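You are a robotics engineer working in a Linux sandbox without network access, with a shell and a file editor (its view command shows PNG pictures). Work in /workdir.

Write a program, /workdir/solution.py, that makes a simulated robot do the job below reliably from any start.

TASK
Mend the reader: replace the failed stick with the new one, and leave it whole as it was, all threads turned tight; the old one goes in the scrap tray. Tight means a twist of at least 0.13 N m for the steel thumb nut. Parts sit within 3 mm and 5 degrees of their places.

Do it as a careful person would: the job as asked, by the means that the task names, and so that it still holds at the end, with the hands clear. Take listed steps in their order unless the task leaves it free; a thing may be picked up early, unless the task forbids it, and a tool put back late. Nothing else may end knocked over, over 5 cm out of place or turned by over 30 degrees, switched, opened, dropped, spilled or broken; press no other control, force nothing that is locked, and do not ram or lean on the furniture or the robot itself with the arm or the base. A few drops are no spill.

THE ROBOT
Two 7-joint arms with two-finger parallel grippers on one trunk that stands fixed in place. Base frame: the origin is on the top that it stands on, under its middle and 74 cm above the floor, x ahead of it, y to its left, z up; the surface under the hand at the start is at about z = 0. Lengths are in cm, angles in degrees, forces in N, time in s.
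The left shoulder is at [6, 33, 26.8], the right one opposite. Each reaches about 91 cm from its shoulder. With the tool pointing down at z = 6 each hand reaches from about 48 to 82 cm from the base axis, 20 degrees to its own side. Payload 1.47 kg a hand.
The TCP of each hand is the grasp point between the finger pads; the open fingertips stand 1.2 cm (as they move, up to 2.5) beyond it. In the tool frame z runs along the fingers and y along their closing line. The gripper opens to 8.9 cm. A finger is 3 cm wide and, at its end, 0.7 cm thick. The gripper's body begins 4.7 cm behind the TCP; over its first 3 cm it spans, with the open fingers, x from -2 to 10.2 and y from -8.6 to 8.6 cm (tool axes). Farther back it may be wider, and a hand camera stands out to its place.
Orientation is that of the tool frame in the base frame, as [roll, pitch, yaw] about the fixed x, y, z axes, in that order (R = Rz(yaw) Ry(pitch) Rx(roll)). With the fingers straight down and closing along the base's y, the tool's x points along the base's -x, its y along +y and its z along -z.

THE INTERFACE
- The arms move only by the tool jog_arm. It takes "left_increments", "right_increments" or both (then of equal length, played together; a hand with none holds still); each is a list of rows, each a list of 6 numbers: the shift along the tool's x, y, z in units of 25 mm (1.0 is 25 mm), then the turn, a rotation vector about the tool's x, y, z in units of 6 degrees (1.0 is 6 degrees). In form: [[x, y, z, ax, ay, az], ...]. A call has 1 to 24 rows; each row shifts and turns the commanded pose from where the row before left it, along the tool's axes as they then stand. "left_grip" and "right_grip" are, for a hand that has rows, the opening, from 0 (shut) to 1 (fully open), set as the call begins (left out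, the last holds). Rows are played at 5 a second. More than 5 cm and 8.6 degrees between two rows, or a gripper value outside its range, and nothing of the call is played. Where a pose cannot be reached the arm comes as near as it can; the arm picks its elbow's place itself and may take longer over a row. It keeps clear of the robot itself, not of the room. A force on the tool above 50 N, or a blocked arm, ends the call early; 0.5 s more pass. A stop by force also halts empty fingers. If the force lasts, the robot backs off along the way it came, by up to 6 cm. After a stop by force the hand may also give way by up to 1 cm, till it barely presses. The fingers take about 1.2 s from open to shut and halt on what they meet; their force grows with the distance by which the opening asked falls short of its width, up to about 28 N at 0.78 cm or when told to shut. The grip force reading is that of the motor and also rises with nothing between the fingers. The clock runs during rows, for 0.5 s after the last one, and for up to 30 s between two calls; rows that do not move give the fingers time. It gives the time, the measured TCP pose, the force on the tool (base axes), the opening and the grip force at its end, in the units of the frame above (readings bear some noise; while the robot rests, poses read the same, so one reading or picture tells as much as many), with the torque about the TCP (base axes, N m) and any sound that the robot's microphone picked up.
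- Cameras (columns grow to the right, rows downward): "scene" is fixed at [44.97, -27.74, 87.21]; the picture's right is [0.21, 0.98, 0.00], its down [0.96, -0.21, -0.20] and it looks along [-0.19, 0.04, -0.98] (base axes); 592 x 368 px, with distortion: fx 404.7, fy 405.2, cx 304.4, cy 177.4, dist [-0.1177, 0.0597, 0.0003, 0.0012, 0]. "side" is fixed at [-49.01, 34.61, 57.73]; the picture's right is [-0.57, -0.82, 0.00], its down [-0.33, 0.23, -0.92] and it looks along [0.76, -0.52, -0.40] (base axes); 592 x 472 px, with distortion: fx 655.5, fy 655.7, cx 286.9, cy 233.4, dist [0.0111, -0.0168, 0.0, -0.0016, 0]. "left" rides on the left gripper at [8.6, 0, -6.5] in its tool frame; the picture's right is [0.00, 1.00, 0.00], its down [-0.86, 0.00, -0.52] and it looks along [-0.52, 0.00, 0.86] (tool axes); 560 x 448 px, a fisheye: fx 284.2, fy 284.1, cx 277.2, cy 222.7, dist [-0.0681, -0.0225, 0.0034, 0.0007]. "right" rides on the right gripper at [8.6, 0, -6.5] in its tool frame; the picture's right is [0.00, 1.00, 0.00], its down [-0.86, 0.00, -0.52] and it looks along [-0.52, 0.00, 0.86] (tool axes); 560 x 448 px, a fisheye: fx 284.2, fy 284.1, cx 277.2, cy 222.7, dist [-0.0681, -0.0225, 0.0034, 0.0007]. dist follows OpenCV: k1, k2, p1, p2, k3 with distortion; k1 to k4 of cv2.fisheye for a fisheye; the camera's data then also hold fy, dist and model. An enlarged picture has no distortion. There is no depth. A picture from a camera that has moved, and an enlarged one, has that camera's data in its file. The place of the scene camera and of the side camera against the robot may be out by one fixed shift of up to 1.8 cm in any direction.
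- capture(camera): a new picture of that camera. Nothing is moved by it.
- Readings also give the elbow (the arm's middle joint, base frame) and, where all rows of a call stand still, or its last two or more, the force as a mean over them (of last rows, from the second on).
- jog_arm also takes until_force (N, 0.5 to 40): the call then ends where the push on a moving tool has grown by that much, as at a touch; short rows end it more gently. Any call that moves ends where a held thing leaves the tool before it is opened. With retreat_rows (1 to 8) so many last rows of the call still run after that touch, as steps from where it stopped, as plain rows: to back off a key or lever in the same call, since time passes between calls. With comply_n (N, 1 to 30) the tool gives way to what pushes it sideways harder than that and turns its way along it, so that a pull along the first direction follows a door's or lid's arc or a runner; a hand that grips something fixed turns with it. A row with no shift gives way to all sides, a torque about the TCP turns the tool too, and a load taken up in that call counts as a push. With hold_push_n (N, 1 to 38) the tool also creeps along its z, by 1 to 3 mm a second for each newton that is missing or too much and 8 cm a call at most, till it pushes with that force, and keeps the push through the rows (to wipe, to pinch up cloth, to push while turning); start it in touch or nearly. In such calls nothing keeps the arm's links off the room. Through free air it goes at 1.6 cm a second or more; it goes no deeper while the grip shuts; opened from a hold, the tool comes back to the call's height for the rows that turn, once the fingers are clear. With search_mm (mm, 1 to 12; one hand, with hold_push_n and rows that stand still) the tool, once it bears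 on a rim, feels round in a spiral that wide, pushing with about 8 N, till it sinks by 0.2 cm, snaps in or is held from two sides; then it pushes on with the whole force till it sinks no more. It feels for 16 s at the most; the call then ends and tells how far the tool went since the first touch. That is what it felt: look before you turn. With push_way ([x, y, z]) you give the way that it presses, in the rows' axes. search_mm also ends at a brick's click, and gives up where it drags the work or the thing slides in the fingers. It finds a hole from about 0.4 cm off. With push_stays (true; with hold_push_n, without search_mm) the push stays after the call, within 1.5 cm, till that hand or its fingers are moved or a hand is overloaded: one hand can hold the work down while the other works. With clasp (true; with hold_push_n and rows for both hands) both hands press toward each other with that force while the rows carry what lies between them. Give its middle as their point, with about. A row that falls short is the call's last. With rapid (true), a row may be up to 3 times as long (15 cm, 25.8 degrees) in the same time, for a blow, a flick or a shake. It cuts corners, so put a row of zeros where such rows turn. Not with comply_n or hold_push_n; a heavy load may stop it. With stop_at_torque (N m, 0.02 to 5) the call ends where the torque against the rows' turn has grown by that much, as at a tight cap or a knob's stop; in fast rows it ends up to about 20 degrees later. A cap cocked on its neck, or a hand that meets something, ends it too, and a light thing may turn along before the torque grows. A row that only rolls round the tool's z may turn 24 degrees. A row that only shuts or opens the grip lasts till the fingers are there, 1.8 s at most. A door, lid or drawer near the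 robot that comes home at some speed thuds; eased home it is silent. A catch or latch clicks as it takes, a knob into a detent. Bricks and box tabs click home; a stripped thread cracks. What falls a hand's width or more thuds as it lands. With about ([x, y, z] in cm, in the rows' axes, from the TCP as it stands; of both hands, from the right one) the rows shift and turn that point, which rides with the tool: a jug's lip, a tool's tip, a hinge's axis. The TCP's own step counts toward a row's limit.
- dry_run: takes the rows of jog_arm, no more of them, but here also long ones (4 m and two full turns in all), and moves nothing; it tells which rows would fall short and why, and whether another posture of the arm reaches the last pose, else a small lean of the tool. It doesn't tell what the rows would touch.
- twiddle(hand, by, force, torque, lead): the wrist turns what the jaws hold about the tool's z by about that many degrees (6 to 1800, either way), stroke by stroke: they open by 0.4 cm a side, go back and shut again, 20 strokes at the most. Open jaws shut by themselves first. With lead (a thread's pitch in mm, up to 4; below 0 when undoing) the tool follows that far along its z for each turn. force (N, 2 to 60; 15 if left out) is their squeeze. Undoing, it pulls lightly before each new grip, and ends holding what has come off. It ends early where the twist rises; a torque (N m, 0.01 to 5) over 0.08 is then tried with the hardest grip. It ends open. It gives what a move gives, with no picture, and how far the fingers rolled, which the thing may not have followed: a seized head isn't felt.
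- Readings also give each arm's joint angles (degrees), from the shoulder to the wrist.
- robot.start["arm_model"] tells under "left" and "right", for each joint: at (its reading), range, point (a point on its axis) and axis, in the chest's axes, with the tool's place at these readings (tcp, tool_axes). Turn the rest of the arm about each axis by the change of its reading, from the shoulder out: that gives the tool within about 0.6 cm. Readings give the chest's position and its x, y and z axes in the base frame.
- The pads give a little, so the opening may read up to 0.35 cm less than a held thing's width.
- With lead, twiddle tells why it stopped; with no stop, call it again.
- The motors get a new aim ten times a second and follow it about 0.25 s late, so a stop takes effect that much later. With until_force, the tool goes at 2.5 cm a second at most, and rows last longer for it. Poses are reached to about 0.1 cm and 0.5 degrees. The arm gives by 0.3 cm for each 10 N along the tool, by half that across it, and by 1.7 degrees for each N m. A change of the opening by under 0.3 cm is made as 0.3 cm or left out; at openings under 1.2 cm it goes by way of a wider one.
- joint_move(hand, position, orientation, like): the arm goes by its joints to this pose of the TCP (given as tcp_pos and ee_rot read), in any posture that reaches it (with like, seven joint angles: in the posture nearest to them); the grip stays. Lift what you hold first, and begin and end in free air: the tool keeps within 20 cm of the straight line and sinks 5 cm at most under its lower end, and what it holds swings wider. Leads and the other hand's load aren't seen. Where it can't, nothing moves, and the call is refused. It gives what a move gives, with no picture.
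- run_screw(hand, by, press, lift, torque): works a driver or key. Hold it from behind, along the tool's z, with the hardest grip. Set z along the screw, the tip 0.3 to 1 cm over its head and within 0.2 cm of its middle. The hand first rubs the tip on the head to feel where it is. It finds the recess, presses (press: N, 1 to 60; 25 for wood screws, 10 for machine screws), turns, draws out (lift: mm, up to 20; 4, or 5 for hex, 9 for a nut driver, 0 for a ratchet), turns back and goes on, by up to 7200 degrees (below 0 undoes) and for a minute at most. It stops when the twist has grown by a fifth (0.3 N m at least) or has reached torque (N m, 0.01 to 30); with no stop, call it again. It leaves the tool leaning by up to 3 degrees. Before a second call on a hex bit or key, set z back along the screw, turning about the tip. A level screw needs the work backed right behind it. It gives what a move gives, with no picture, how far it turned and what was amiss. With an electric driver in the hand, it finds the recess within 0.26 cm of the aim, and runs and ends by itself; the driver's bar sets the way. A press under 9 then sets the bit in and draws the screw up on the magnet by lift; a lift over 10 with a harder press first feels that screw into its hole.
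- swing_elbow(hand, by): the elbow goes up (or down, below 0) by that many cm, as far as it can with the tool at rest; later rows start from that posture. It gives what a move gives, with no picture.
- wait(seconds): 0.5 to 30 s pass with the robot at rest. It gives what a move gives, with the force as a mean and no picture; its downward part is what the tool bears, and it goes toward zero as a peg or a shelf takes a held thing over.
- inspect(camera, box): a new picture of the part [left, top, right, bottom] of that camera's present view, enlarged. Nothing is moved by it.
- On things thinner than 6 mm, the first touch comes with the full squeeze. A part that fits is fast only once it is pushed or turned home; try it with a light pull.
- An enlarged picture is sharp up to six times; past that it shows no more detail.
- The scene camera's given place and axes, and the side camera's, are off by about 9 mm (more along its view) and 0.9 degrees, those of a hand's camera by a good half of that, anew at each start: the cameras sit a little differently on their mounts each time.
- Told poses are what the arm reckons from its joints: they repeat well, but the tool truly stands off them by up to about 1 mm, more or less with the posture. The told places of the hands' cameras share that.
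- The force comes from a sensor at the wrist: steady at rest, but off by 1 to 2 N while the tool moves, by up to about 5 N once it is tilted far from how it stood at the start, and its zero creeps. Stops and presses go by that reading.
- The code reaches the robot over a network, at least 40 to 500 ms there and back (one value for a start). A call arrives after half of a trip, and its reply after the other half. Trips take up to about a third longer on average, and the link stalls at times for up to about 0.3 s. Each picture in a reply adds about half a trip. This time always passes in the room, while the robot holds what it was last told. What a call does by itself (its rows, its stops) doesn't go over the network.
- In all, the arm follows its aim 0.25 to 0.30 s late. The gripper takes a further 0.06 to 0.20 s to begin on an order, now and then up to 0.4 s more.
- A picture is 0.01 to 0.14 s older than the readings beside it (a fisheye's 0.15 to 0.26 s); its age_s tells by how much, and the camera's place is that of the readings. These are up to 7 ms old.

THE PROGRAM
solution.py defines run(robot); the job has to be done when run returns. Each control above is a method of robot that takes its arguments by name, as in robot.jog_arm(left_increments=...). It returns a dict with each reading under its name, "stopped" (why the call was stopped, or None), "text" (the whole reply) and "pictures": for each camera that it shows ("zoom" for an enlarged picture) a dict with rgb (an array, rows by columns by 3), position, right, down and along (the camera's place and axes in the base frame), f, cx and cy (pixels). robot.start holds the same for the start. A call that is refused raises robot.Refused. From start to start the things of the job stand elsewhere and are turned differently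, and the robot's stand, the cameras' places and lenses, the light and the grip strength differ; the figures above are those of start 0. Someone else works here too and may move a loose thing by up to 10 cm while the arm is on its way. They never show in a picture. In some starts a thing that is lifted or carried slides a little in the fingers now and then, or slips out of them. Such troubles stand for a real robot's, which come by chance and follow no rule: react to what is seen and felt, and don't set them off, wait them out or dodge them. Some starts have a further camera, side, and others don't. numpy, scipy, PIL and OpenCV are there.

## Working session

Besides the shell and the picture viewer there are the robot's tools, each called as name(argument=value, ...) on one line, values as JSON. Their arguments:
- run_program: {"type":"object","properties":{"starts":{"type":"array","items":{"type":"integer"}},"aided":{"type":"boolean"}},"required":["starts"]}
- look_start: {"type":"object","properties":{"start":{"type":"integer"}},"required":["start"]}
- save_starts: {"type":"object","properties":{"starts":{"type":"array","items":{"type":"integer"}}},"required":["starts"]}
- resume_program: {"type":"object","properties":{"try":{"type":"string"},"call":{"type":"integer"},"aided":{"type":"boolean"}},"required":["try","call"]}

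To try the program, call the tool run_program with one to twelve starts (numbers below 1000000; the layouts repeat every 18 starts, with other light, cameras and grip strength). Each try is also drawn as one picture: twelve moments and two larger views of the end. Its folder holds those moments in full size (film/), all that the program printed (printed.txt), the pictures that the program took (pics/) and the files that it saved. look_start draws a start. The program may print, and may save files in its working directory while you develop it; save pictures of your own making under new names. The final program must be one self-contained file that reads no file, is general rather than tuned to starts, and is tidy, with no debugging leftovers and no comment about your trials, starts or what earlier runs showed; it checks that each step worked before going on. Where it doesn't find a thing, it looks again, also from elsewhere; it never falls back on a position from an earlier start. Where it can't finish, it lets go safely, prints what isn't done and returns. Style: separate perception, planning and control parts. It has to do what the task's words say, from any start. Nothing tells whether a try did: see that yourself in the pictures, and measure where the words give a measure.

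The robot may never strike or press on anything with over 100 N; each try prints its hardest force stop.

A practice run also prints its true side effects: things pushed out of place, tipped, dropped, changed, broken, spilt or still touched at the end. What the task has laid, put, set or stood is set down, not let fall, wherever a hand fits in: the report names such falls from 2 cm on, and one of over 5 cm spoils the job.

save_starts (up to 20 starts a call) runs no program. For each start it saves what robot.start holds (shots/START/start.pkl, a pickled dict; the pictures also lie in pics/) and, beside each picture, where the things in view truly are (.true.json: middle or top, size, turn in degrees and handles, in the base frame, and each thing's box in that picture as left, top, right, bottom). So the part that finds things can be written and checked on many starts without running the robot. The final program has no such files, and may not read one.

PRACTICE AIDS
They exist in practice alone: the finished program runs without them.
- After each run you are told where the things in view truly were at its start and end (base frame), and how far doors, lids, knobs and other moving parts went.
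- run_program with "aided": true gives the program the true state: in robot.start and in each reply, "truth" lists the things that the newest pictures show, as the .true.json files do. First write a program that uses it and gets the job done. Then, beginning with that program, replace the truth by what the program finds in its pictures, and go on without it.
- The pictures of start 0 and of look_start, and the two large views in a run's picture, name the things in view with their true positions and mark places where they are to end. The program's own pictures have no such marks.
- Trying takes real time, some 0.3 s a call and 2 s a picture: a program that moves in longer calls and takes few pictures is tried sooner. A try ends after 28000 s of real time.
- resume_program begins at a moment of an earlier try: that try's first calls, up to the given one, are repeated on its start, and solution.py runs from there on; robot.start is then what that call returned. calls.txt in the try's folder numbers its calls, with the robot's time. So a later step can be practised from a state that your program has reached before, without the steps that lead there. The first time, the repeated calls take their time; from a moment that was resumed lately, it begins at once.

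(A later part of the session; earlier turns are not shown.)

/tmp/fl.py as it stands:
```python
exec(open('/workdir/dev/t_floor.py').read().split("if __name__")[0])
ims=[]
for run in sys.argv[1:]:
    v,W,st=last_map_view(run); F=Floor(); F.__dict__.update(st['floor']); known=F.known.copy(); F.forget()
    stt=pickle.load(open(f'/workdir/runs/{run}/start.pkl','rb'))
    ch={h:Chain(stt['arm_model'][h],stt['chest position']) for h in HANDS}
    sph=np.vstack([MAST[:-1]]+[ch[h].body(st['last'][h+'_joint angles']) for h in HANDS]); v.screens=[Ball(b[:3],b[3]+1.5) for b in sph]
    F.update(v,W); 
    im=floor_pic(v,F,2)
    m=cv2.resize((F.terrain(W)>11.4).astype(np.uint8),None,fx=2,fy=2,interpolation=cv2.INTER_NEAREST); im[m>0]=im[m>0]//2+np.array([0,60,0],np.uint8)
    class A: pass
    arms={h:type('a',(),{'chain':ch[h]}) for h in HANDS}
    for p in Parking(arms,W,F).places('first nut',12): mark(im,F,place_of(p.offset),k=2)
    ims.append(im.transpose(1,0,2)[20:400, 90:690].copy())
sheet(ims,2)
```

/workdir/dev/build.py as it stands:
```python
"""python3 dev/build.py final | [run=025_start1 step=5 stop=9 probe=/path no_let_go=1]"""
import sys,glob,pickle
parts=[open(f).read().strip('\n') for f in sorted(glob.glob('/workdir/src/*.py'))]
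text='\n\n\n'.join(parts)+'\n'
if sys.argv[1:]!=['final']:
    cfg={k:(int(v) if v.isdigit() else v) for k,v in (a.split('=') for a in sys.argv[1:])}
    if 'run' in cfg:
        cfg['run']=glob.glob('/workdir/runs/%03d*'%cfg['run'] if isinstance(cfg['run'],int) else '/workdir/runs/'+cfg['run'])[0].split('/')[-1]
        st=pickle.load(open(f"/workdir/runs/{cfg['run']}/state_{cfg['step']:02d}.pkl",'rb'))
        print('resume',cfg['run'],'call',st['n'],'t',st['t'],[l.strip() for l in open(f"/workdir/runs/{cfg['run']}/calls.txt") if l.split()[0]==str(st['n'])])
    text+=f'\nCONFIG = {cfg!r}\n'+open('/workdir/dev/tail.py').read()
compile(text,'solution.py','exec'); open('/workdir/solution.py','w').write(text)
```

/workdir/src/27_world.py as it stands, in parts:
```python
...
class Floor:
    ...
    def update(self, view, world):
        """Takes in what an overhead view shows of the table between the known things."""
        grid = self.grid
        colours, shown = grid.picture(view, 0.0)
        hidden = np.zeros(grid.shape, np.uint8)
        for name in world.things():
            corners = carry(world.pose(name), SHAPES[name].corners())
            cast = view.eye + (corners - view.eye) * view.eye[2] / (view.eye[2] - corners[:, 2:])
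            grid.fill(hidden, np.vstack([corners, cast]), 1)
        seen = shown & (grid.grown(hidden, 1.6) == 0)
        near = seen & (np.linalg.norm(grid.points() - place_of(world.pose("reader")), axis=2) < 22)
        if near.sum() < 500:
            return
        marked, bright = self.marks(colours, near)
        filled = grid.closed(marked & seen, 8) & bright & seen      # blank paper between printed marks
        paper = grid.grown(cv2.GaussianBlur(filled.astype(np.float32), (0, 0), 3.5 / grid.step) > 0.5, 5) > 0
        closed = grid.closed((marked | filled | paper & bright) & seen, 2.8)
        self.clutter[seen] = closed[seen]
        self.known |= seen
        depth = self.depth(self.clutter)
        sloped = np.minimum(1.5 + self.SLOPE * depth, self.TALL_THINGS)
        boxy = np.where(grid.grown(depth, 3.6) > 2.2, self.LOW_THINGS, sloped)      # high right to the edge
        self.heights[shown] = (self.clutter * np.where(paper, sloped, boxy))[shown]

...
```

```bash
cd /workdir && cp src/27_world.py /tmp/27_old.py && sed -i 's|(0, 0), 3.5 / grid.step) > 0.5, 5) > 0|(0, 0), 5 / grid.step) > 0.5, 6) > 0|' src/27_world.py && python3 /tmp/fl.py 037_start67 037_start38 037_start36 037_start63 038_start76 038_start85 038_start74 037_start41 && ls -la dev/m.png
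```

```text
-rw-r--r-- 1 agent agent 1308094 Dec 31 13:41 dev/m.png
```

View /workdir/dev/m.png

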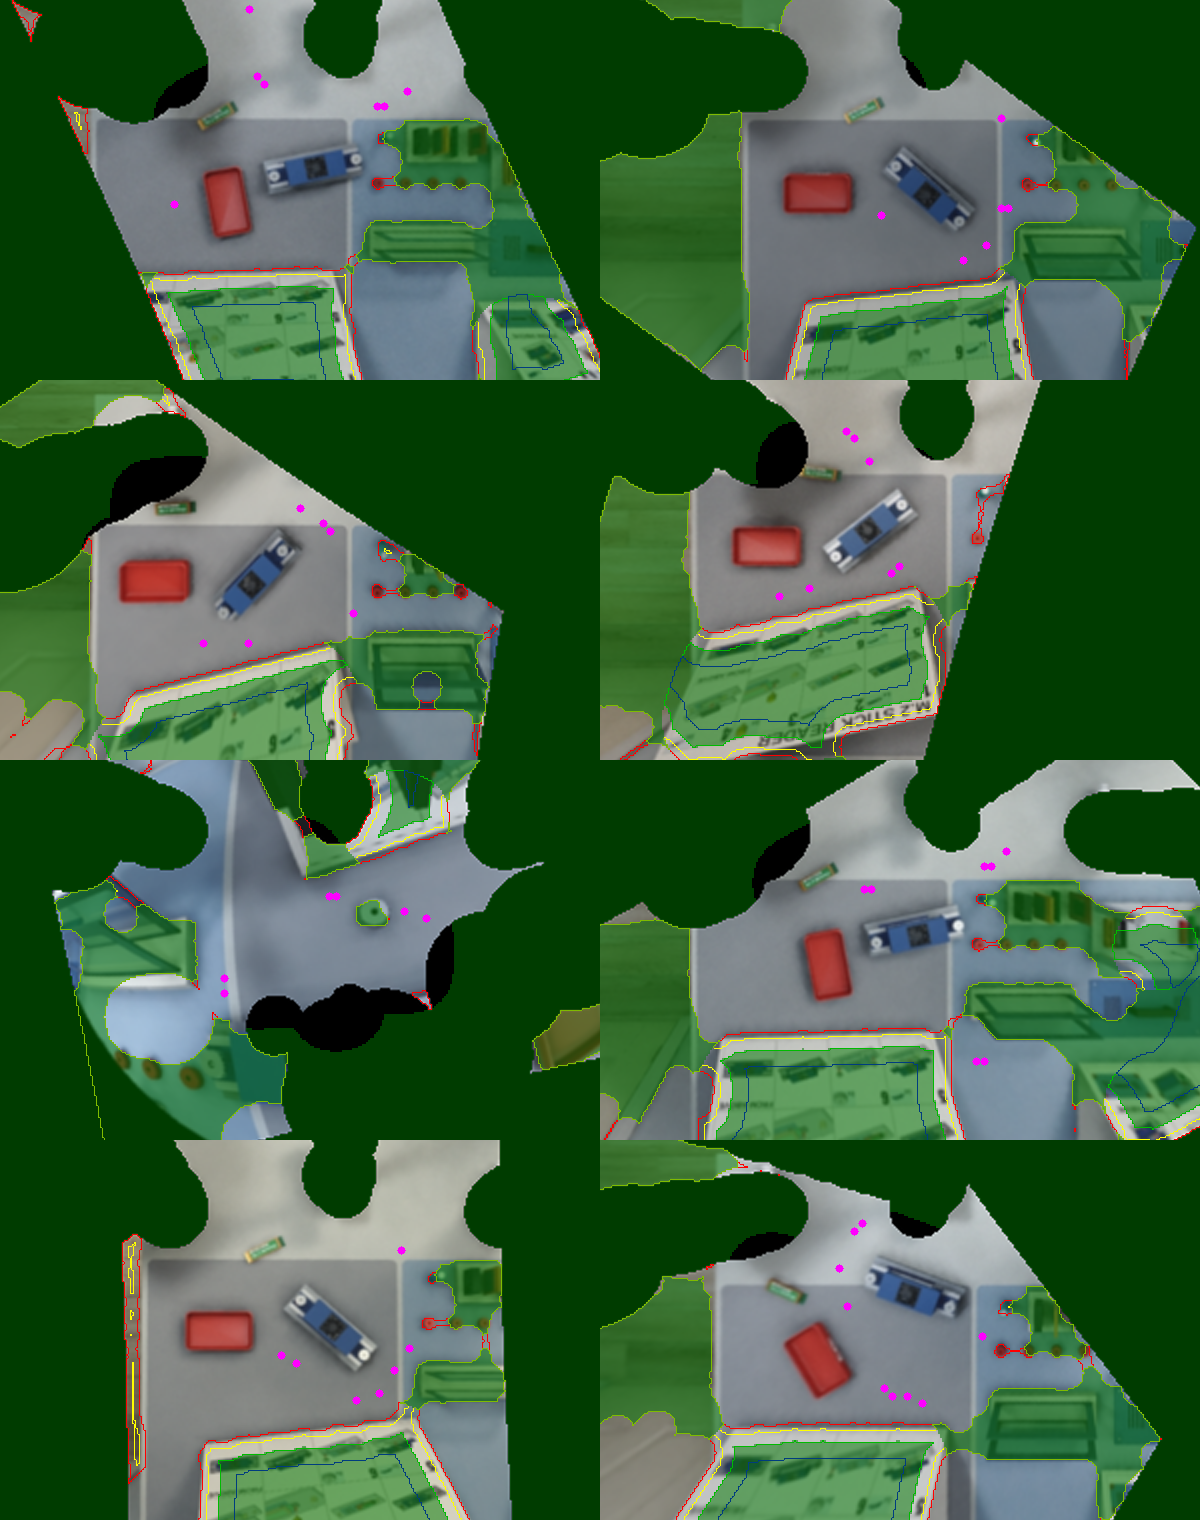

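```bash
cd /workdir && python3 dev/build.py stop=99 && python3 dev/undefined.py && rm -rf src_v39 && cp -r src src_v39 && du -sh runs && df -h /workdir | tail -1
```

```text
undefined {}
attrs set()
unused []
long lines []
6.8G	runs
/dev/vda        252G  8.3G   73G  11% /
```

run_program(starts=[108,117,121,123,124,116,114,110,119,122,125,113], aided=true)

```text
start 108: the program ran to its end; ended at 1996 s after 996 calls; force stops 0; side effects: none; picture: runs/039_start108/film.png
truly, at the start (base frame, cm): reader base middle [30.0, -15.5, 2.0], turned -44.0 degrees; heat sink middle [30.0, -15.5, 3.1], turned -44.0 degrees; fan hood middle [30.0, -15.5, 3.8], turned -44.0 degrees; new stick middle [17.2, -32.2, 0.4], turned 3.0 degrees; steel thumb nut middle [24.2, -10.0, 3.5], turned -44.0 degrees; steel thumb nut middle [35.8, -21.1, 3.5], turned -44.0 degrees; failed stick middle [30.2, -15.8, 1.8], turned 46.0 degrees; scrap tray top [31.2, -35.6, 0.4], turned 91.0 degrees; scrap tray middle [31.2, -35.6, 1.1], turned 91.0 degrees; reader leaflet middle [58.5, -18.2, 13.3], turned -76.0 degrees; side panel middle [43.5, 16.7, 5.8], turned -90.0 degrees; red thumb nut middle [33.5, 8.2, 0.6], turned -90.0 degrees; side panel middle [47.1, 16.7, 5.8], turned -90.0 degrees; backup cell middle [24.5, 9.2, 2.5], turned -90.0 degrees; red thumb nut middle [33.5, 13.7, 0.6], turned -90.0 degrees; case fan middle [25.5, 15.7, 2.9], turned -90.0 degrees
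truly, at the end (base frame, cm): reader base middle [29.9, -15.5, 2.0], turned -44.0 degrees; heat sink middle [30.0, -15.5, 3.1], turned -44.0 degrees; fan hood middle [29.9, -15.5, 3.8], turned -44.0 degrees; new stick middle [30.1, -15.7, 1.8], turned 46.0 degrees; steel thumb nut middle [24.1, -10.0, 3.5], turned 21.0 degrees; steel thumb nut middle [35.7, -21.1, 3.5], turned -11.0 degrees; failed stick middle [31.2, -35.7, 0.8], turned -179.0 degrees; scrap tray top [31.2, -35.6, 0.4], turned 91.0 degrees
== 0 [0 0s] find the reader, the new stick and the tray
== 1 [62 129s] undo the first nut
== 2 [172 325s] put the first nut aside
== 3 [193 372s] undo the second nut
== 4 [301 555s] put the second nut aside
== 5 [317 581s] take the hood off
== 6 [337 633s] take the heat sink off
== 7 [353 662s] look into the reader
== 8 [356 665s] pull the plug
== 9 [390 738s] put the plug aside
== 10 [405 765s] draw the old stick from its socket
== 11 [451 851s] put the old stick in the tray
== 12 [470 885s] lay the new stick in
[470 885s] Trouble: no hand reaches there; trying another way.
[470 885s] Trouble: no hand reaches there; trying another way.
[487 925s] Trouble: the fingers can't get at the new stick where it lies; trying another way.
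[510 993s] Trouble: the fingers can't get at the new stick where it lies; trying another way.
[528 1045s] Trouble: the fingers can't get at the new stick where it lies; trying another way.
[546 1095s] Trouble: the fingers can't get at the new stick where it lies; trying another way.
[565 1150s] Trouble: the fingers can't get at the new stick where it lies; trying another way.
[565 1150s] Trouble: the new stick does not go into its place; beginning the step again.
== 12 [566 1155s] lay the new stick in
[566 1155s] Trouble: the fingers can't get at the new stick where it lies; trying another way.
== 13 [618 1288s] push the new stick home
== 14 [664 1378s] push the plug in
== 15 [691 1420s] put the heat sink on
== 16 [708 1452s] put the hood on
== 17 [734 1510s] put the first nut on
== 18 [765 1570s] tighten the first nut
== 19 [866 1754s] put the second nut on
== 20 [888 1788s] tighten the second nut
== 21 [991 1982s] check the work
[996 1996s] The reader is mended.
END calls 996 sim 1996 real 2674 cpu 161

start 117: the program ran to its end; ended at 1796 s after 949 calls; force stops 0; side effects: nvme hood on the floor; picture: runs/039_start117/film.png
truly, at the start (base frame, cm): reader base middle [22.1, -12.9, 2.0], turned -52.0 degrees; heat sink middle [22.1, -12.9, 3.1], turned -52.0 degrees; fan hood middle [22.1, -12.9, 3.8], turned -52.0 degrees; new stick middle [10.5, -22.9, 0.4], turned -8.0 degrees; steel thumb nut middle [17.1, -6.6, 3.5], turned -52.0 degrees; steel thumb nut middle [27.0, -19.2, 3.5], turned -52.0 degrees; scrap tray top [25.0, -33.3, 0.4], turned -90.0 degrees; reader leaflet middle [47.3, -21.8, 13.3], turned -78.0 degrees; side panel middle [37.1, 16.7, 5.8], turned -90.0 degrees; side panel middle [33.5, 16.7, 5.8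], turned -90.0 degrees; side panel holder middle [35.0, 16.7, 0.8], turned -90.0 degrees; red thumb nut middle [23.5, 8.2, 0.6], turned -90.0 degrees; red thumb nut middle [23.5, 13.7, 0.6], turned -90.0 degrees; scrap tray middle [25.0, -33.3, 1.1], turned -90.0 degrees; backup cell middle [14.5, 9.2, 2.5], turned -90.0 degrees; red thumb nut middle [23.5, 19.2, 0.6], turned -90.0 degrees
truly, at the end (base frame, cm): 
== 0 [0 0s] find the reader, the new stick and the tray
== 1 [64 134s] undo the first nut
== 2 [174 337s] put the first nut aside
== 3 [190 365s] undo the second nut
== 4 [298 553s] put the second nut aside
== 5 [314 582s] take the hood off
[337 651s] Trouble: the hood slid in the fingers; looking for it.
[511 991s] Trouble: the hood is nowhere to be seen; beginning the step again.
== 5 [512 1002s] take the hood off
[535 1024s] Trouble: the hood is not where it was; looking for it.
[768 1432s] Trouble: the hood is nowhere to be seen; beginning the step again.
== 5 [769 1442s] take the hood off
[792 1465s] Trouble: the hood is not where it was; looking for it.
[946 1775s] Could not take the hood off: the hood is nowhere to be seen.
[949 1796s] Not done: take the hood off; take the heat sink off; look into the reader; pull the plug; put the plug aside; draw the old stick from its socket; put the old stick in the tray; lay the new stick in; push the new stick home; push the plug in; put the heat sink on; put the hood on; put the first nut on; tighten the first nut; put the second nut on; tighten the second nut; check the work.
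END calls 949 sim 1796 real 2422 cpu 396

start 121: the program ran to its end; ended at 3143 s after 2252 calls; force stops 0; side effects: none; picture: runs/039_start121/film.png
truly, at the start (base frame, cm): reader base middle [25.6, -4.8, 2.0], turned -78.0 degrees; heat sink middle [25.6, -4.8, 3.1], turned -78.0 degrees; fan hood middle [25.6, -4.8, 3.8], turned -78.0 degrees; new stick middle [15.1, -23.6, 0.4], turned 29.0 degrees; steel thumb nut middle [24.0, 3.0, 3.5], turned -78.0 degrees; steel thumb nut middle [27.2, -12.6, 3.5], turned -78.0 degrees; scrap tray top [32.2, -21.7, 0.4], turned 10.0 degrees; side panel middle [38.5, 16.7, 5.8], turned -90.0 degrees; side panel middle [42.1, 16.7, 5.8], turned -90.0 degrees; reader leaflet middle [56.1, -21.5, 13.3], turned -88.0 degrees; scrap tray middle [32.2, -21.7, 1.1], turned 10.0 degrees; side panel holder middle [40.0, 16.7, 0.8], turned -90.0 degrees; red thumb nut middle [28.5, 8.2, 0.6], turned -90.0 degrees; red thumb nut middle [28.5, 13.7, 0.6], turned -90.0 degrees; red thumb nut middle [28.5, 19.2, 0.6], turned -90.0 degrees; dust filter middle [20.5, 19.1, 4.0], turned -90.0 degrees
truly, at the end (base frame, cm): reader base middle [25.5, -4.7, 2.0], turned -78.0 degrees; heat sink middle [14.8, -6.8, 0.9], turned -91.0 degrees; fan hood middle [37.0, -0.8, 1.2], turned -63.0 degrees; new stick middle [25.6, -5.1, 1.8], turned 12.0 degrees; retaining plug middle [9.1, -15.7, 1.1], turned 32.0 degrees; steel thumb nut middle [19.2, -15.8, 0.6], turned 75.0 degrees; steel thumb nut middle [6.1, -15.9, 0.6], turned 142.0 degrees; failed stick middle [32.0, -21.7, 0.8], turned 101.0 degrees; scrap tray top [32.2, -21.7, 0.4], turned 10.0 degrees
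[1147 1834s] Trouble: the plug could not be picked up; trying another way.
[1189 1886s] Trouble: the plug could not be picked up; trying another way.
[1189 1886s] Trouble: the plug does not go into its place; beginning the step again.
== 14 [1191 1891s] push the plug in
[1238 1945s] Trouble: the plug could not be picked up; trying another way.
[1284 1998s] Trouble: the plug could not be picked up; trying another way.
[1330 2050s] Trouble: the plug could not be picked up; trying another way.
[1377 2104s] Trouble: the plug could not be picked up; trying another way.
[1436 2166s] Trouble: the plug could not be picked up; trying another way.
[1482 2219s] Trouble: the plug could not be picked up; trying another way.
[1529 2275s] Trouble: the plug could not be picked up; trying another way.
[1570 2324s] Trouble: the plug could not be picked up; trying another way.
[1616 2375s] Trouble: the plug could not be picked up; trying another way.
[1663 2430s] Trouble: the plug could not be picked up; trying another way.
[1708 2480s] Trouble: the plug could not be picked up; trying another way.
[1753 2528s] Trouble: the plug could not be picked up; trying another way.
[1753 2528s] Trouble: the plug does not go into its place; beginning the step again.
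== 14 [1755 2534s] push the plug in
[1800 2584s] Trouble: the plug could not be picked up; trying another way.
[1832 2630s] Trouble: the plug could not be picked up; trying another way.
[1877 2682s] Trouble: the plug could not be picked up; trying another way.
[1923 2734s] Trouble: the plug could not be picked up; trying another way.
[1965 2785s] Trouble: the plug could not be picked up; trying another way.
[2007 2836s] Trouble: the plug could not be picked up; trying another way.
[2047 2885s] Trouble: the plug could not be picked up; trying another way.
[2079 2931s] Trouble: the plug could not be picked up; trying another way.
[2123 2980s] Trouble: the plug could not be picked up; trying another way.
[2167 3030s] Trouble: the plug could not be picked up; trying another way.
[2211 3079s] Trouble: the plug could not be picked up; trying another way.
[2247 3126s] Trouble: the plug could not be picked up; trying another way.
[2247 3126s] Could not push the plug in: the plug does not go into its place.
[2252 3143s] Not done: push the plug in; put the heat sink on; put the hood on; put the first nut on; tighten the first nut; put the second nut on; tighten the second nut; check the work.
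END calls 2252 sim 3143 real 4086 cpu 319

start 123: the program ran to its end; ended at 3220 s after 1426 calls; force stops 9, the hardest at 289 N; side effects: none; picture: runs/039_start123/film.png
truly, at the start (base frame, cm): reader base middle [25.6, -34.8, 2.0], turned -134.0 degrees; heat sink middle [25.6, -34.8, 3.1], turned -134.0 degrees; fan hood middle [25.6, -34.8, 3.8], turned -134.0 degrees; new stick middle [33.8, -61.1, 0.4], turned 8.0 degrees; steel thumb nut middle [31.1, -29.0, 3.5], turned -134.0 degrees; steel thumb nut middle [20.1, -40.6, 3.5], turned -134.0 degrees; scrap tray top [17.9, -53.9, 0.4], turned 96.0 degrees; side panel middle [47.1, -8.3, 5.8], turned -90.0 degrees; side panel middle [43.5, -8.3, 5.8], turned -90.0 degrees; side panel holder middle [45.0, -8.3, 0.8], turned -90.0 degrees; scrap tray middle [17.9, -53.9, 1.1], turned 96.0 degrees; red thumb nut middle [33.5, -0.3, 0.6], turned -90.0 degrees; red thumb nut middle [33.5, -5.8, 0.6], turned -90.0 degrees; red thumb nut middle [33.5, -11.3, 0.6], turned -90.0 degrees; top plate middle [46.5, 17.2, 1.5], turned -90.0 degrees; controller card middle [25.5, 0.9, 4.3], turned -90.0 degrees
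truly, at the end (base frame, cm): reader base middle [25.6, -34.9, 2.0], turned -133.0 degrees; heat sink middle [25.6, -35.0, 3.1], turned 47.0 degrees; fan hood middle [44.8, -35.6, 1.2], turned -65.0 degrees; new stick middle [25.4, -35.2, 1.8], turned -43.0 degrees; retaining plug middle [28.5, -31.9, 1.8], turned 74.0 degrees; steel thumb nut middle [8.6, -15.9, 0.6], turned -106.0 degrees; steel thumb nut middle [32.6, -42.9, 0.6], turned -40.0 degrees; failed stick middle [18.0, -53.8, 0.8], turned -174.0 degrees; scrap tray top [17.9, -53.9, 0.4], turned 96.0 degrees
== 0 [0 0s] find the reader, the new stick and the tray
== 1 [59 140s] undo the first nut
== 2 [169 355s] put the first nut aside
== 3 [195 411s] undo the second nut
== 4 [305 622s] put the second nut aside
== 5 [326 677s] take the hood off
== 6 [344 718s] take the heat sink off
== 7 [360 756s] look into the reader
== 8 [375 798s] pull the plug
== 9 [405 869s] put the plug aside
== 10 [415 886s] draw the old stick from its socket
== 11 [467 1006s] put the old stick in the tray
== 12 [495 1071s] lay the new stick in
== 13 [515 1114s] push the new stick home
== 14 [560 1204s] push the plug in
== 15 [592 1270s] put the heat sink on
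[607 1305s] Trouble: the left arm falls short; trying another way.
[616 1320s] Trouble: the heat sink slipped out of the fingers; looking for it.
[653 1401s] Trouble: the left hand doesn't reach there; trying another way.
[702 1543s] Trouble: the left hand doesn't reach there; trying another way.
== 16 [731 1605s] put the hood on
[769 1724s] Trouble: the left hand doesn't reach there; trying another way.
[772 1732s] Trouble: the hood slipped out of the fingers; looking for it.
[893 2027s] Trouble: the hood is nowhere to be seen; beginning the step again.
== 16 [894 2038s] put the hood on
[946 2106s] Trouble: the hood could not be picked up; trying another way.
[990 2163s] Trouble: the hood could not be picked up; trying another way.
[1013 2187s] Trouble: the hood is not where it was; looking for it.
[1166 2589s] Trouble: the hood is nowhere to be seen; beginning the step again.
== 16 [1167 2603s] put the hood on
[1213 2667s] Trouble: the hood could not be picked up; trying another way.
[1257 2725s] Trouble: the hood could not be picked up; trying another way.
[1421 3193s] Could not put the hood on: the hood is nowhere to be seen.
[1426 3220s] Not done: put the hood on; put the first nut on; tighten the first nut; put the second nut on; tighten the second nut; check the work.
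END calls 1426 sim 3220 real 4128 cpu 578

start 124: the program ran to its end; ended at 1549 s after 834 calls; force stops 0; side effects: none; picture: runs/039_start124/film.png
truly, at the start (base frame, cm): reader base middle [32.4, -2.9, 2.0], turned -121.0 degrees; heat sink middle [32.4, -2.9, 3.1], turned -121.0 degrees; fan hood middle [32.4, -2.9, 3.8], turned -121.0 degrees; new stick middle [16.4, -21.3, 0.4], turned 38.0 degrees; steel thumb nut middle [36.6, 3.9, 3.5], turned -121.0 degrees; steel thumb nut middle [28.3, -9.7, 3.5], turned -121.0 degrees; scrap tray top [30.0, -23.3, 0.4], turned -90.0 degrees; reader leaflet middle [57.1, -14.8, 13.3], turned -84.0 degrees; side panel middle [38.5, 26.7, 5.8], turned -90.0 degrees; side panel middle [42.1, 26.7, 5.8], turned -90.0 degrees; red thumb nut middle [28.5, 18.2, 0.6], turned -90.0 degrees; side panel holder middle [40.0, 26.7, 0.8], turned -90.0 degrees; red thumb nut middle [28.5, 23.7, 0.6], turned -90.0 degrees; backup cell middle [19.5, 19.2, 2.5], turned -90.0 degrees; case fan middle [20.5, 25.7, 2.9], turned -90.0 degrees; red thumb nut middle [28.5, 29.2, 0.6], turned -90.0 degrees
truly, at the end (base frame, cm): reader base middle [32.4, -3.0, 2.0], turned -122.0 degrees; heat sink middle [32.4, -3.0, 3.1], turned -122.0 degrees; fan hood middle [32.4, -3.0, 3.8], turned -121.0 degrees; new stick middle [32.2, -3.2, 1.8], turned -32.0 degrees; retaining plug middle [34.6, 0.6, 1.8], turned -91.0 degrees; steel thumb nut middle [36.6, 3.9, 3.5], turned 150.0 degrees; steel thumb nut middle [28.2, -9.8, 3.5], turned -24.0 degrees; failed stick middle [30.1, -23.5, 0.8], turned -180.0 degrees; scrap tray top [30.0, -23.3, 0.4], turned -90.0 degrees
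== 0 [0 0s] find the reader, the new stick and the tray
== 1 [52 109s] undo the first nut
== 2 [162 313s] put the first nut aside
== 3 [178 340s] undo the second nut
== 4 [286 527s] put the second nut aside
== 5 [303 557s] take the hood off
== 6 [318 589s] take the heat sink off
== 7 [338 620s] look into the reader
== 8 [341 623s] pull the plug
== 9 [377 703s] put the plug aside
== 10 [391 725s] draw the old stick from its socket
== 11 [437 816s] put the old stick in the tray
== 12 [456 851s] lay the new stick in
== 13 [477 882s] push the new stick home
== 14 [522 975s] push the plug in
== 15 [549 1021s] put the heat sink on
== 16 [566 1051s] put the hood on
== 17 [584 1084s] put the first nut on
== 18 [602 1112s] tighten the first nut
== 19 [706 1301s] put the second nut on
== 20 [727 1340s] tighten the second nut
== 21 [829 1533s] check the work
[834 1549s] The reader is mended.
END calls 834 sim 1549 real 2202 cpu 58

start 116: the program ran to its end; ended at 1715 s after 942 calls; force stops 0; side effects: none; picture: runs/039_start116/film.png
truly, at the start (base frame, cm): reader base middle [19.3, 2.0, 2.0], turned -108.0 degrees; heat sink middle [19.3, 2.0, 3.1], turned -108.0 degrees; fan hood middle [19.3, 2.0, 3.8], turned -108.0 degrees; new stick middle [21.9, -29.2, 0.4], turned 15.0 degrees; steel thumb nut middle [21.7, 9.6, 3.5], turned -108.0 degrees; steel thumb nut middle [16.9, -5.6, 3.5], turned -108.0 degrees; scrap tray top [35.8, -21.1, 0.4], turned -76.0 degrees; side panel middle [43.5, 21.7, 5.8], turned -90.0 degrees; side panel middle [47.1, 21.7, 5.8], turned -90.0 degrees; red thumb nut middle [33.5, 13.2, 0.6], turned -90.0 degrees; backup cell middle [24.5, 14.2, 2.5], turned -90.0 degrees; red thumb nut middle [33.5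, 18.7, 0.6], turned -90.0 degrees; case fan middle [25.5, 20.7, 2.9], turned -90.0 degrees; dust filter middle [25.5, 24.1, 4.0], turned -90.0 degrees; scrap tray middle [35.8, -21.1, 1.1], turned -76.0 degrees; side panel holder middle [45.0, 21.7, 0.8], turned -90.0 degrees
truly, at the end (base frame, cm): reader base middle [19.3, 2.0, 2.0], turned -109.0 degrees; heat sink middle [19.3, 2.0, 3.1], turned -109.0 degrees; fan hood middle [19.4, 2.1, 3.8], turned -109.0 degrees; new stick middle [19.2, 1.7, 1.8], turned -19.0 degrees; retaining plug middle [20.6, 6.0, 1.8], turned 88.0 degrees; steel thumb nut middle [21.9, 9.6, 3.5], turned -163.0 degrees; steel thumb nut middle [16.8, -5.6, 3.5], turned 16.0 degrees; failed stick middle [36.1, -21.2, 0.8], turned -166.0 degrees; scrap tray top [35.8, -21.1, 0.4], turned -76.0 degrees
== 0 [0 0s] find the reader, the new stick and the tray
== 1 [86 166s] undo the first nut
== 2 [196 359s] put the first nut aside
== 3 [212 384s] undo the second nut
== 4 [320 566s] put the second nut aside
== 5 [337 601s] take the hood off
== 6 [354 634s] take the heat sink off
== 7 [374 664s] look into the reader
== 8 [379 675s] pull the plug
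== 9 [420 768s] put the plug aside
== 10 [435 790s] draw the old stick from its socket
== 11 [482 877s] put the old stick in the tray
== 12 [501 910s] lay the new stick in
[510 927s] Trouble: the new stick slipped out of the fingers; looking for it.
== 13 [555 1018s] push the new stick home
== 14 [603 1111s] push the plug in
== 15 [631 1160s] put the heat sink on
[640 1174s] Trouble: the heat sink slipped out of the fingers; looking for it.
== 16 [666 1222s] put the hood on
== 17 [689 1267s] put the first nut on
== 18 [708 1295s] tighten the first nut
== 19 [812 1484s] put the second nut on
== 20 [835 1522s] tighten the second nut
== 21 [937 1700s] check the work
[942 1715s] The reader is mended.
END calls 942 sim 1715 real 2407 cpu 97

start 114: the program ran to its end; ended at 1733 s after 854 calls; force stops 0; side effects: none; picture: runs/039_start114/film.png
truly, at the start (base frame, cm): reader base middle [18.1, 5.8, 2.0], turned -55.0 degrees; heat sink middle [18.1, 5.8, 3.1], turned -55.0 degrees; fan hood middle [18.1, 5.8, 3.8], turned -55.0 degrees; new stick middle [12.8, -19.3, 0.4], turned 9.0 degrees; steel thumb nut middle [13.5, 12.3, 3.5], turned -55.0 degrees; steel thumb nut middle [22.7, -0.8, 3.5], turned -55.0 degrees; scrap tray top [30.6, -15.4, 0.4], turned -32.0 degrees; side panel middle [42.1, 26.7, 5.8], turned -90.0 degrees; side panel middle [38.5, 26.7, 5.8], turned -90.0 degrees; reader leaflet middle [55.8, -6.3, 13.3], turned -91.0 degrees; side panel holder middle [40.0, 26.7, 0.8], turned -90.0 degrees; red thumb nut middle [28.5, 18.2, 0.6], turned -90.0 degrees; red thumb nut middle [28.5, 23.7, 0.6], turned -90.0 degrees; red thumb nut middle [28.5, 29.2, 0.6], turned -90.0 degrees; scrap tray middle [30.6,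 -15.4, 1.1], turned -32.0 degrees; case fan middle [20.5, 25.7, 2.9], turned -90.0 degrees
truly, at the end (base frame, cm): reader base middle [18.1, 5.8, 2.0], turned -56.0 degrees; heat sink middle [18.1, 5.8, 3.1], turned -56.0 degrees; fan hood middle [18.1, 5.9, 3.8], turned -56.0 degrees; new stick middle [18.3, 5.5, 1.8], turned 34.0 degrees; retaining plug middle [15.7, 9.3, 1.8], turned 17.0 degrees; steel thumb nut middle [13.6, 12.4, 3.5], turned 178.0 degrees; steel thumb nut middle [22.6, -0.8, 3.5], turned 63.0 degrees; failed stick middle [30.9, -15.6, 0.8], turned -122.0 degrees; scrap tray top [30.6, -15.4, 0.4], turned -32.0 degrees
== 0 [0 0s] find the reader, the new stick and the tray
== 1 [52 113s] undo the first nut
== 2 [162 327s] put the first nut aside
== 3 [178 355s] undo the second nut
== 4 [286 557s] put the second nut aside
== 5 [303 589s] take the hood off
== 6 [319 621s] take the heat sink off
== 7 [335 654s] look into the reader
== 8 [339 662s] pull the plug
== 9 [372 740s] put the plug aside
== 10 [385 770s] draw the old stick from its socket
== 11 [437 871s] put the old stick in the tray
== 12 [456 908s] lay the new stick in
== 13 [475 949s] push the new stick home
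== 14 [525 1062s] push the plug in
== 15 [554 1119s] put the heat sink on
== 16 [571 1150s] put the hood on
== 17 [601 1222s] put the first nut on
== 18 [623 1260s] tighten the first nut
== 19 [727 1471s] put the second nut on
== 20 [746 1508s] tighten the second nut
== 21 [849 1716s] check the work
[854 1733s] The reader is mended.
END calls 854 sim 1733 real 2373 cpu 55

start 110: the program ran to its end; ended at 3581 s after 1567 calls; force stops 0; side effects: none; picture: runs/039_start110/film.png
truly, at the start (base frame, cm): reader base middle [29.4, -1.4, 2.0], turned -131.0 degrees; heat sink middle [29.4, -1.4, 3.1], turned -131.0 degrees; fan hood middle [29.4, -1.4, 3.8], turned -131.0 degrees; new stick middle [13.7, -14.3, 0.4], turned 26.0 degrees; steel thumb nut middle [34.6, 4.6, 3.5], turned -131.0 degrees; steel thumb nut middle [24.2, -7.5, 3.5], turned -131.0 degrees; scrap tray top [30.0, -23.3, 0.4], turned -90.0 degrees; reader leaflet middle [59.4, -4.2, 13.3], turned -83.0 degrees; side panel middle [38.5, 26.7, 5.8], turned -90.0 degrees; side panel middle [42.1, 26.7, 5.8], turned -90.0 degrees; scrap tray middle [30.0, -23.3, 1.1], turned -90.0 degrees; red thumb nut middle [28.5, 18.2, 0.6], turned -90.0 degrees; side panel holder middle [40.0, 26.7, 0.8], turned -90.0 degrees; red thumb nut middle [28.5, 23.7, 0.6], turned -90.0 degrees; backup cell middle [19.5, 19.2, 2.5], turned -90.0 degrees; case fan middle [20.5, 25.7, 2.9], turned -90.0 degrees
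truly, at the end (base frame, cm): reader base middle [19.5, 9.3, 2.0], turned -178.0 degrees; heat sink middle [19.5, 9.4, 3.1], turned -178.0 degrees; fan hood middle [19.5, 9.4, 3.8], turned -178.0 degrees; new stick middle [13.7, -14.3, 0.4], turned 26.0 degrees; steel thumb nut middle [27.5, 9.6, 3.5], turned 97.0 degrees; steel thumb nut middle [34.8, -10.9, 0.6], turned -36.0 degrees; scrap tray top [30.0, -23.3, 0.4], turned -90.0 degrees
; beginning the step again.
== 4 [859 1644s] put the second nut aside
[886 1728s] Trouble: the second nut is not where it fell; looking for it.
[909 1785s] Trouble: the second nut is not where it fell; looking for it.
[943 1866s] Trouble: the second nut is not where it fell; looking for it.
[983 1960s] Trouble: the second nut slipped out of the fingers; looking for it.
[1010 2028s] Trouble: the second nut is not where it fell; looking for it.
[1044 2117s] Trouble: the second nut is not where it fell; looking for it.
[1077 2204s] Trouble: the second nut is not where it fell; looking for it.
[1111 2299s] Trouble: the second nut is not where it fell; looking for it.
[1137 2373s] Trouble: the second nut is not where it fell; looking for it.
[1164 2456s] Trouble: the second nut is not where it fell; looking for it.
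[1200 2555s] Trouble: the second nut is not where it fell; looking for it.
[1213 2586s] Trouble: the second nut does not go into its place; beginning the step again.
== 4 [1214 2589s] put the second nut aside
[1240 2674s] Trouble: the second nut is not where it fell; looking for it.
[1291 2819s] Trouble: the second nut could not be picked up; trying another way.
[1294 2824s] Trouble: the second nut is not where it fell; looking for it.
[1321 2901s] Trouble: the second nut is not where it fell; looking for it.
[1359 3009s] Trouble: the second nut is not where it fell; looking for it.
[1386 3088s] Trouble: the second nut is not where it fell; looking for it.
[1413 3161s] Trouble: the second nut is not where it fell; looking for it.
[1446 3248s] Trouble: the second nut is not where it fell; looking for it.
[1473 3324s] Trouble: the second nut is not where it fell; looking for it.
[1500 3398s] Trouble: the second nut is not where it fell; looking for it.
[1522 3456s] Trouble: the second nut is not where it fell; looking for it.
[1549 3535s] Trouble: the second nut is not where it fell; looking for it.
[1563 3567s] Could not put the second nut aside: the second nut does not go into its place.
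[1567 3581s] Not done: put the second nut aside; take the hood off; take the heat sink off; look into the reader; pull the plug; put the plug aside; draw the old stick from its socket; put the old stick in the tray; lay the new stick in; push the new stick home; push the plug in; put the heat sink on; put the hood on; put the first nut on; tighten the first nut; put the second nut on; tighten the second nut; check the work.
END calls 1567 sim 3581 real 5251 cpu 1130

start 119: the program ran to its end; ended at 1688 s after 841 calls; force stops 0; side effects: none; picture: runs/039_start119/film.png
truly, at the start (base frame, cm): reader base middle [24.2, -6.5, 2.0], turned -87.0 degrees; heat sink middle [24.2, -6.5, 3.1], turned -87.0 degrees; fan hood middle [24.2, -6.5, 3.8], turned -87.0 degrees; new stick middle [11.3, -13.2, 0.4], turned -18.0 degrees; steel thumb nut middle [23.8, 1.5, 3.5], turned -87.0 degrees; steel thumb nut middle [24.6, -14.4, 3.5], turned -87.0 degrees; scrap tray top [35.7, -22.7, 0.4], turned 111.0 degrees; side panel middle [47.1, 21.7, 5.8], turned -90.0 degrees; side panel middle [43.5, 21.7, 5.8], turned -90.0 degrees; red thumb nut middle [33.5, 13.2, 0.6], turned -90.0 degrees; side panel holder middle [45.0, 21.7, 0.8], turned -90.0 degrees; reader leaflet middle [61.4, -14.4, 13.3], turned -78.0 degrees; red thumb nut middle [33.5, 18.7, 0.6], turned -90.0 degrees; backup cell middle [24.5, 14.2, 2.5], turned -90.0 degrees; red thumb nut middle [33.5, 24.2, 0.6], turned -90.0 degrees; case fan middle [25.5, 20.7, 2.9], turned -90.0 degrees
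truly, at the end (base frame, cm): reader base middle [24.0, -6.5, 2.0], turned -86.0 degrees; heat sink middle [24.0, -6.5, 3.1], turned -86.0 degrees; fan hood middle [24.0, -6.6, 3.8], turned -86.0 degrees; new stick middle [24.0, -6.8, 1.8], turned 4.0 degrees; steel thumb nut middle [23.4, 1.5, 3.5], turned -25.0 degrees; steel thumb nut middle [24.6, -14.5, 3.5], turned -27.0 degrees; failed stick middle [35.9, -23.1, 0.8], turned -159.0 degrees; scrap tray top [35.7, -22.7, 0.4], turned 111.0 degrees
== 0 [0 0s] find the reader, the new stick and the tray
== 1 [53 112s] undo the first nut
== 2 [164 331s] put the first nut aside
== 3 [180 360s] undo the second nut
== 4 [288 558s] put the second nut aside
== 5 [304 590s] take the hood off
== 6 [320 622s] take the heat sink off
== 7 [336 654s] look into the reader
== 8 [339 658s] pull the plug
== 9 [378 754s] put the plug aside
== 10 [388 771s] draw the old stick from its socket
== 11 [428 851s] put the old stick in the tray
== 12 [451 889s] lay the new stick in
== 13 [474 943s] push the new stick home
== 14 [520 1043s] push the plug in
== 15 [548 1096s] put the heat sink on
== 16 [566 1137s] put the hood on
== 17 [587 1178s] put the first nut on
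== 18 [605 1208s] tighten the first nut
== 19 [709 1415s] put the second nut on
== 20 [732 1458s] tighten the second nut
== 21 [834 1666s] check the work
[841 1688s] The reader is mended.
END calls 841 sim 1688 real 2338 cpu 56

start 122: the program ran to its end; ended at 1840 s after 935 calls; force stops 0; side effects: none; picture: runs/039_start122/film.png
truly, at the start (base frame, cm): reader base middle [30.4, 2.1, 2.0], turned -106.0 degrees; heat sink middle [30.4, 2.1, 3.1], turned -106.0 degrees; fan hood middle [30.4, 2.1, 3.8], turned -106.0 degrees; new stick middle [20.7, -17.0, 0.4], turned 33.0 degrees; steel thumb nut middle [32.7, 9.8, 3.5], turned -106.0 degrees; steel thumb nut middle [28.2, -5.5, 3.5], turned -106.0 degrees; scrap tray top [30.0, -23.3, 0.4], turned -90.0 degrees; side panel middle [42.1, 26.7, 5.8], turned -90.0 degrees; side panel middle [38.5, 26.7, 5.8], turned -90.0 degrees; reader leaflet middle [59.1, -7.6, 13.3], turned -85.0 degrees; side panel holder middle [40.0, 26.7, 0.8], turned -90.0 degrees; red thumb nut middle [28.5, 18.2, 0.6], turned -90.0 degrees; red thumb nut middle [28.5, 23.7, 0.6], turned -90.0 degrees; scrap tray middle [30.0, -23.3, 1.1], turned -90.0 degrees; red thumb nut middle [28.5, 29.2, 0.6], turned -90.0 degrees; backup cell middle [19.5, 19.2, 2.5], turned -90.0 degrees
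truly, at the end (base frame, cm): reader base middle [30.5, 2.1, 2.0], turned -107.0 degrees; heat sink middle [30.6, 2.0, 3.1], turned -107.0 degrees; fan hood middle [30.6, 2.1, 3.8], turned -107.0 degrees; new stick middle [30.5, 1.8, 1.8], turned -17.0 degrees; steel thumb nut middle [32.9, 9.7, 3.5], turned -82.0 degrees; steel thumb nut middle [28.2, -5.6, 3.5], turned -23.0 degrees; failed stick middle [30.0, -23.4, 0.8], turned -180.0 degrees; scrap tray top [30.0, -23.3, 0.4], turned -90.0 degrees
== 0 [0 0s] find the reader, the new stick and the tray
== 1 [52 111s] undo the first nut
== 2 [162 317s] put the first nut aside
== 3 [178 347s] undo the second nut
== 4 [286 543s] put the second nut aside
== 5 [302 573s] take the hood off
== 6 [318 605s] take the heat sink off
== 7 [334 635s] look into the reader
== 8 [337 639s] pull the plug
== 9 [378 726s] put the plug aside
== 10 [389 744s] draw the old stick from its socket
== 11 [435 838s] put the old stick in the tray
== 12 [454 874s] lay the new stick in
== 13 [475 913s] push the new stick home
== 14 [523 1012s] push the plug in
== 15 [553 1072s] put the heat sink on
== 16 [572 1107s] put the hood on
== 17 [605 1168s] put the first nut on
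== 18 [628 1210s] tighten the first nut
== 19 [734 1414s] put the second nut on
== 20 [826 1616s] tighten the second nut
== 21 [930 1826s] check the work
[935 1840s] The reader is mended.
END calls 935 sim 1840 real 2543 cpu 62

start 125: the program ran to its end; ended at 1693 s after 959 calls; force stops 0; side effects: none; picture: runs/039_start125/film.png
truly, at the start (base frame, cm): reader base middle [36.8, -5.4, 2.0], turned -69.0 degrees; heat sink middle [36.8, -5.4, 3.1], turned -69.0 degrees; fan hood middle [36.8, -5.4, 3.8], turned -69.0 degrees; new stick middle [22.9, -25.4, 0.4], turned 39.0 degrees; steel thumb nut middle [34.0, 2.1, 3.5], turned -69.0 degrees; steel thumb nut middle [39.6, -12.9, 3.5], turned -69.0 degrees; failed stick middle [36.9, -5.7, 1.8], turned 21.0 degrees; scrap tray top [19.3, -7.9, 0.4], turned 111.0 degrees; side panel middle [43.5, 21.7, 5.8], turned -90.0 degrees; side panel middle [47.1, 21.7, 5.8], turned -90.0 degrees; red thumb nut middle [33.5, 13.2, 0.6], turned -90.0 degrees; reader leaflet middle [60.9, -17.9, 13.3], turned -81.0 degrees; backup cell middle [24.5, 14.2, 2.5], turned -90.0 degrees; red thumb nut middle [33.5, 18.7, 0.6], turned -90.0 degrees; case fan middle [25.5, 20.7, 2.9], turned -90.0 degrees; dust filter middle [25.5, 24.1, 4.0], turned -90.0 degrees
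truly, at the end (base frame, cm): reader base middle [36.7, -5.2, 2.0], turned -69.0 degrees; heat sink middle [36.8, -5.2, 3.1], turned -69.0 degrees; fan hood middle [36.6, -5.2, 3.8], turned -69.0 degrees; new stick middle [36.9, -5.5, 1.8], turned 21.0 degrees; steel thumb nut middle [33.8, 2.2, 3.5], turned 18.0 degrees; steel thumb nut middle [39.6, -12.7, 3.5], turned 58.0 degrees; failed stick middle [19.5, -8.2, 0.8], turned -159.0 degrees; scrap tray top [19.3, -7.9, 0.4], turned 111.0 degrees
== 0 [0 0s] find the reader, the new stick and the tray
== 1 [62 123s] undo the first nut
== 2 [172 308s] put the first nut aside
== 3 [188 332s] undo the second nut
== 4 [296 507s] put the second nut aside
== 5 [312 532s] take the hood off
== 6 [330 562s] take the heat sink off
== 7 [346 592s] look into the reader
== 8 [349 596s] pull the plug
== 9 [384 665s] put the plug aside
== 10 [400 697s] draw the old stick from its socket
== 11 [450 785s] put the old stick in the tray
== 12 [469 817s] lay the new stick in
[483 837s] Trouble: the new stick slipped out of the fingers; looking for it.
== 13 [570 990s] push the new stick home
== 14 [616 1078s] push the plug in
== 15 [645 1128s] put the heat sink on
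== 16 [662 1159s] put the hood on
== 17 [687 1215s] put the first nut on
[700 1248s] Trouble: the first nut slipped out of the fingers; looking for it.
== 18 [728 1291s] tighten the first nut
== 19 [832 1474s] put the second nut on
== 20 [850 1500s] tighten the second nut
== 21 [954 1680s] check the work
[959 1693s] The reader is mended.
END calls 959 sim 1693 real 2350 cpu 87

start 113: the program ran to its end; ended at 2101 s after 942 calls; force stops 0; side effects: none; picture: runs/039_start113/film.png
truly, at the start (base frame, cm): reader base middle [21.0, -3.7, 2.0], turned -110.0 degrees; heat sink middle [21.0, -3.7, 3.1], turned -110.0 degrees; fan hood middle [21.0, -3.7, 3.8], turned -110.0 degrees; new stick middle [21.9, -29.5, 0.4], turned -24.0 degrees; steel thumb nut middle [23.7, 3.8, 3.5], turned -110.0 degrees; steel thumb nut middle [18.3, -11.2, 3.5], turned -110.0 degrees; scrap tray top [35.0, -22.6, 0.4], turned -149.0 degrees; side panel middle [47.1, 21.7, 5.8], turned -90.0 degrees; side panel middle [43.5, 21.7, 5.8], turned -90.0 degrees; side panel holder middle [45.0, 21.7, 0.8], turned -90.0 degrees; red thumb nut middle [33.5, 13.2, 0.6], turned -90.0 degrees; red thumb nut middle [33.5, 18.7, 0.6], turned -90.0 degrees; scrap tray middle [35.0, -22.6, 1.1], turned -149.0 degrees; backup cell middle [24.5, 14.2, 2.5], turned -90.0 degrees; red thumb nut middle [33.5, 24.2, 0.6], turned -90.0 degrees; reader leaflet middle [58.6, -18.4, 13.3], turned -90.0 degrees
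truly, at the end (base frame, cm): reader base middle [21.1, -3.6, 2.0], turned -110.0 degrees; heat sink middle [21.1, -3.6, 3.1], turned -110.0 degrees; fan hood middle [21.1, -3.7, 3.8], turned -110.0 degrees; new stick middle [21.0, -3.9, 1.8], turned -20.0 degrees; steel thumb nut middle [23.8, 3.9, 3.5], turned -51.0 degrees; steel thumb nut middle [18.4, -11.2, 3.5], turned -62.0 degrees; failed stick middle [35.4, -22.3, 0.8], turned 121.0 degrees; scrap tray top [35.0, -22.6, 0.4], turned -149.0 degrees
== 0 [0 0s] find the reader, the new stick and the tray
== 1 [52 122s] undo the first nut
== 2 [162 357s] put the first nut aside
== 3 [178 389s] undo the second nut
== 4 [286 608s] put the second nut aside
== 5 [302 639s] take the hood off
== 6 [318 675s] take the heat sink off
== 7 [334 708s] look into the reader
== 8 [337 713s] pull the plug
== 9 [380 822s] put the plug aside
== 10 [396 854s] draw the old stick from its socket
== 11 [438 945s] put the old stick in the tray
[449 976s] Trouble: the old stick slipped out of the fingers; looking for it.
[488 1093s] Trouble: the old stick is not where it fell; looking for it.
== 12 [551 1251s] lay the new stick in
== 13 [573 1308s] push the new stick home
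== 14 [618 1414s] push the plug in
== 15 [650 1482s] put the heat sink on
== 16 [668 1518s] put the hood on
== 17 [686 1558s] put the first nut on
== 18 [709 1605s] tighten the first nut
== 19 [813 1825s] put the second nut on
== 20 [835 1867s] tighten the second nut
== 21 [937 2083s] check the work
[942 2101s] The reader is mended.
END calls 942 sim 2101 real 2788 cpu 116
```

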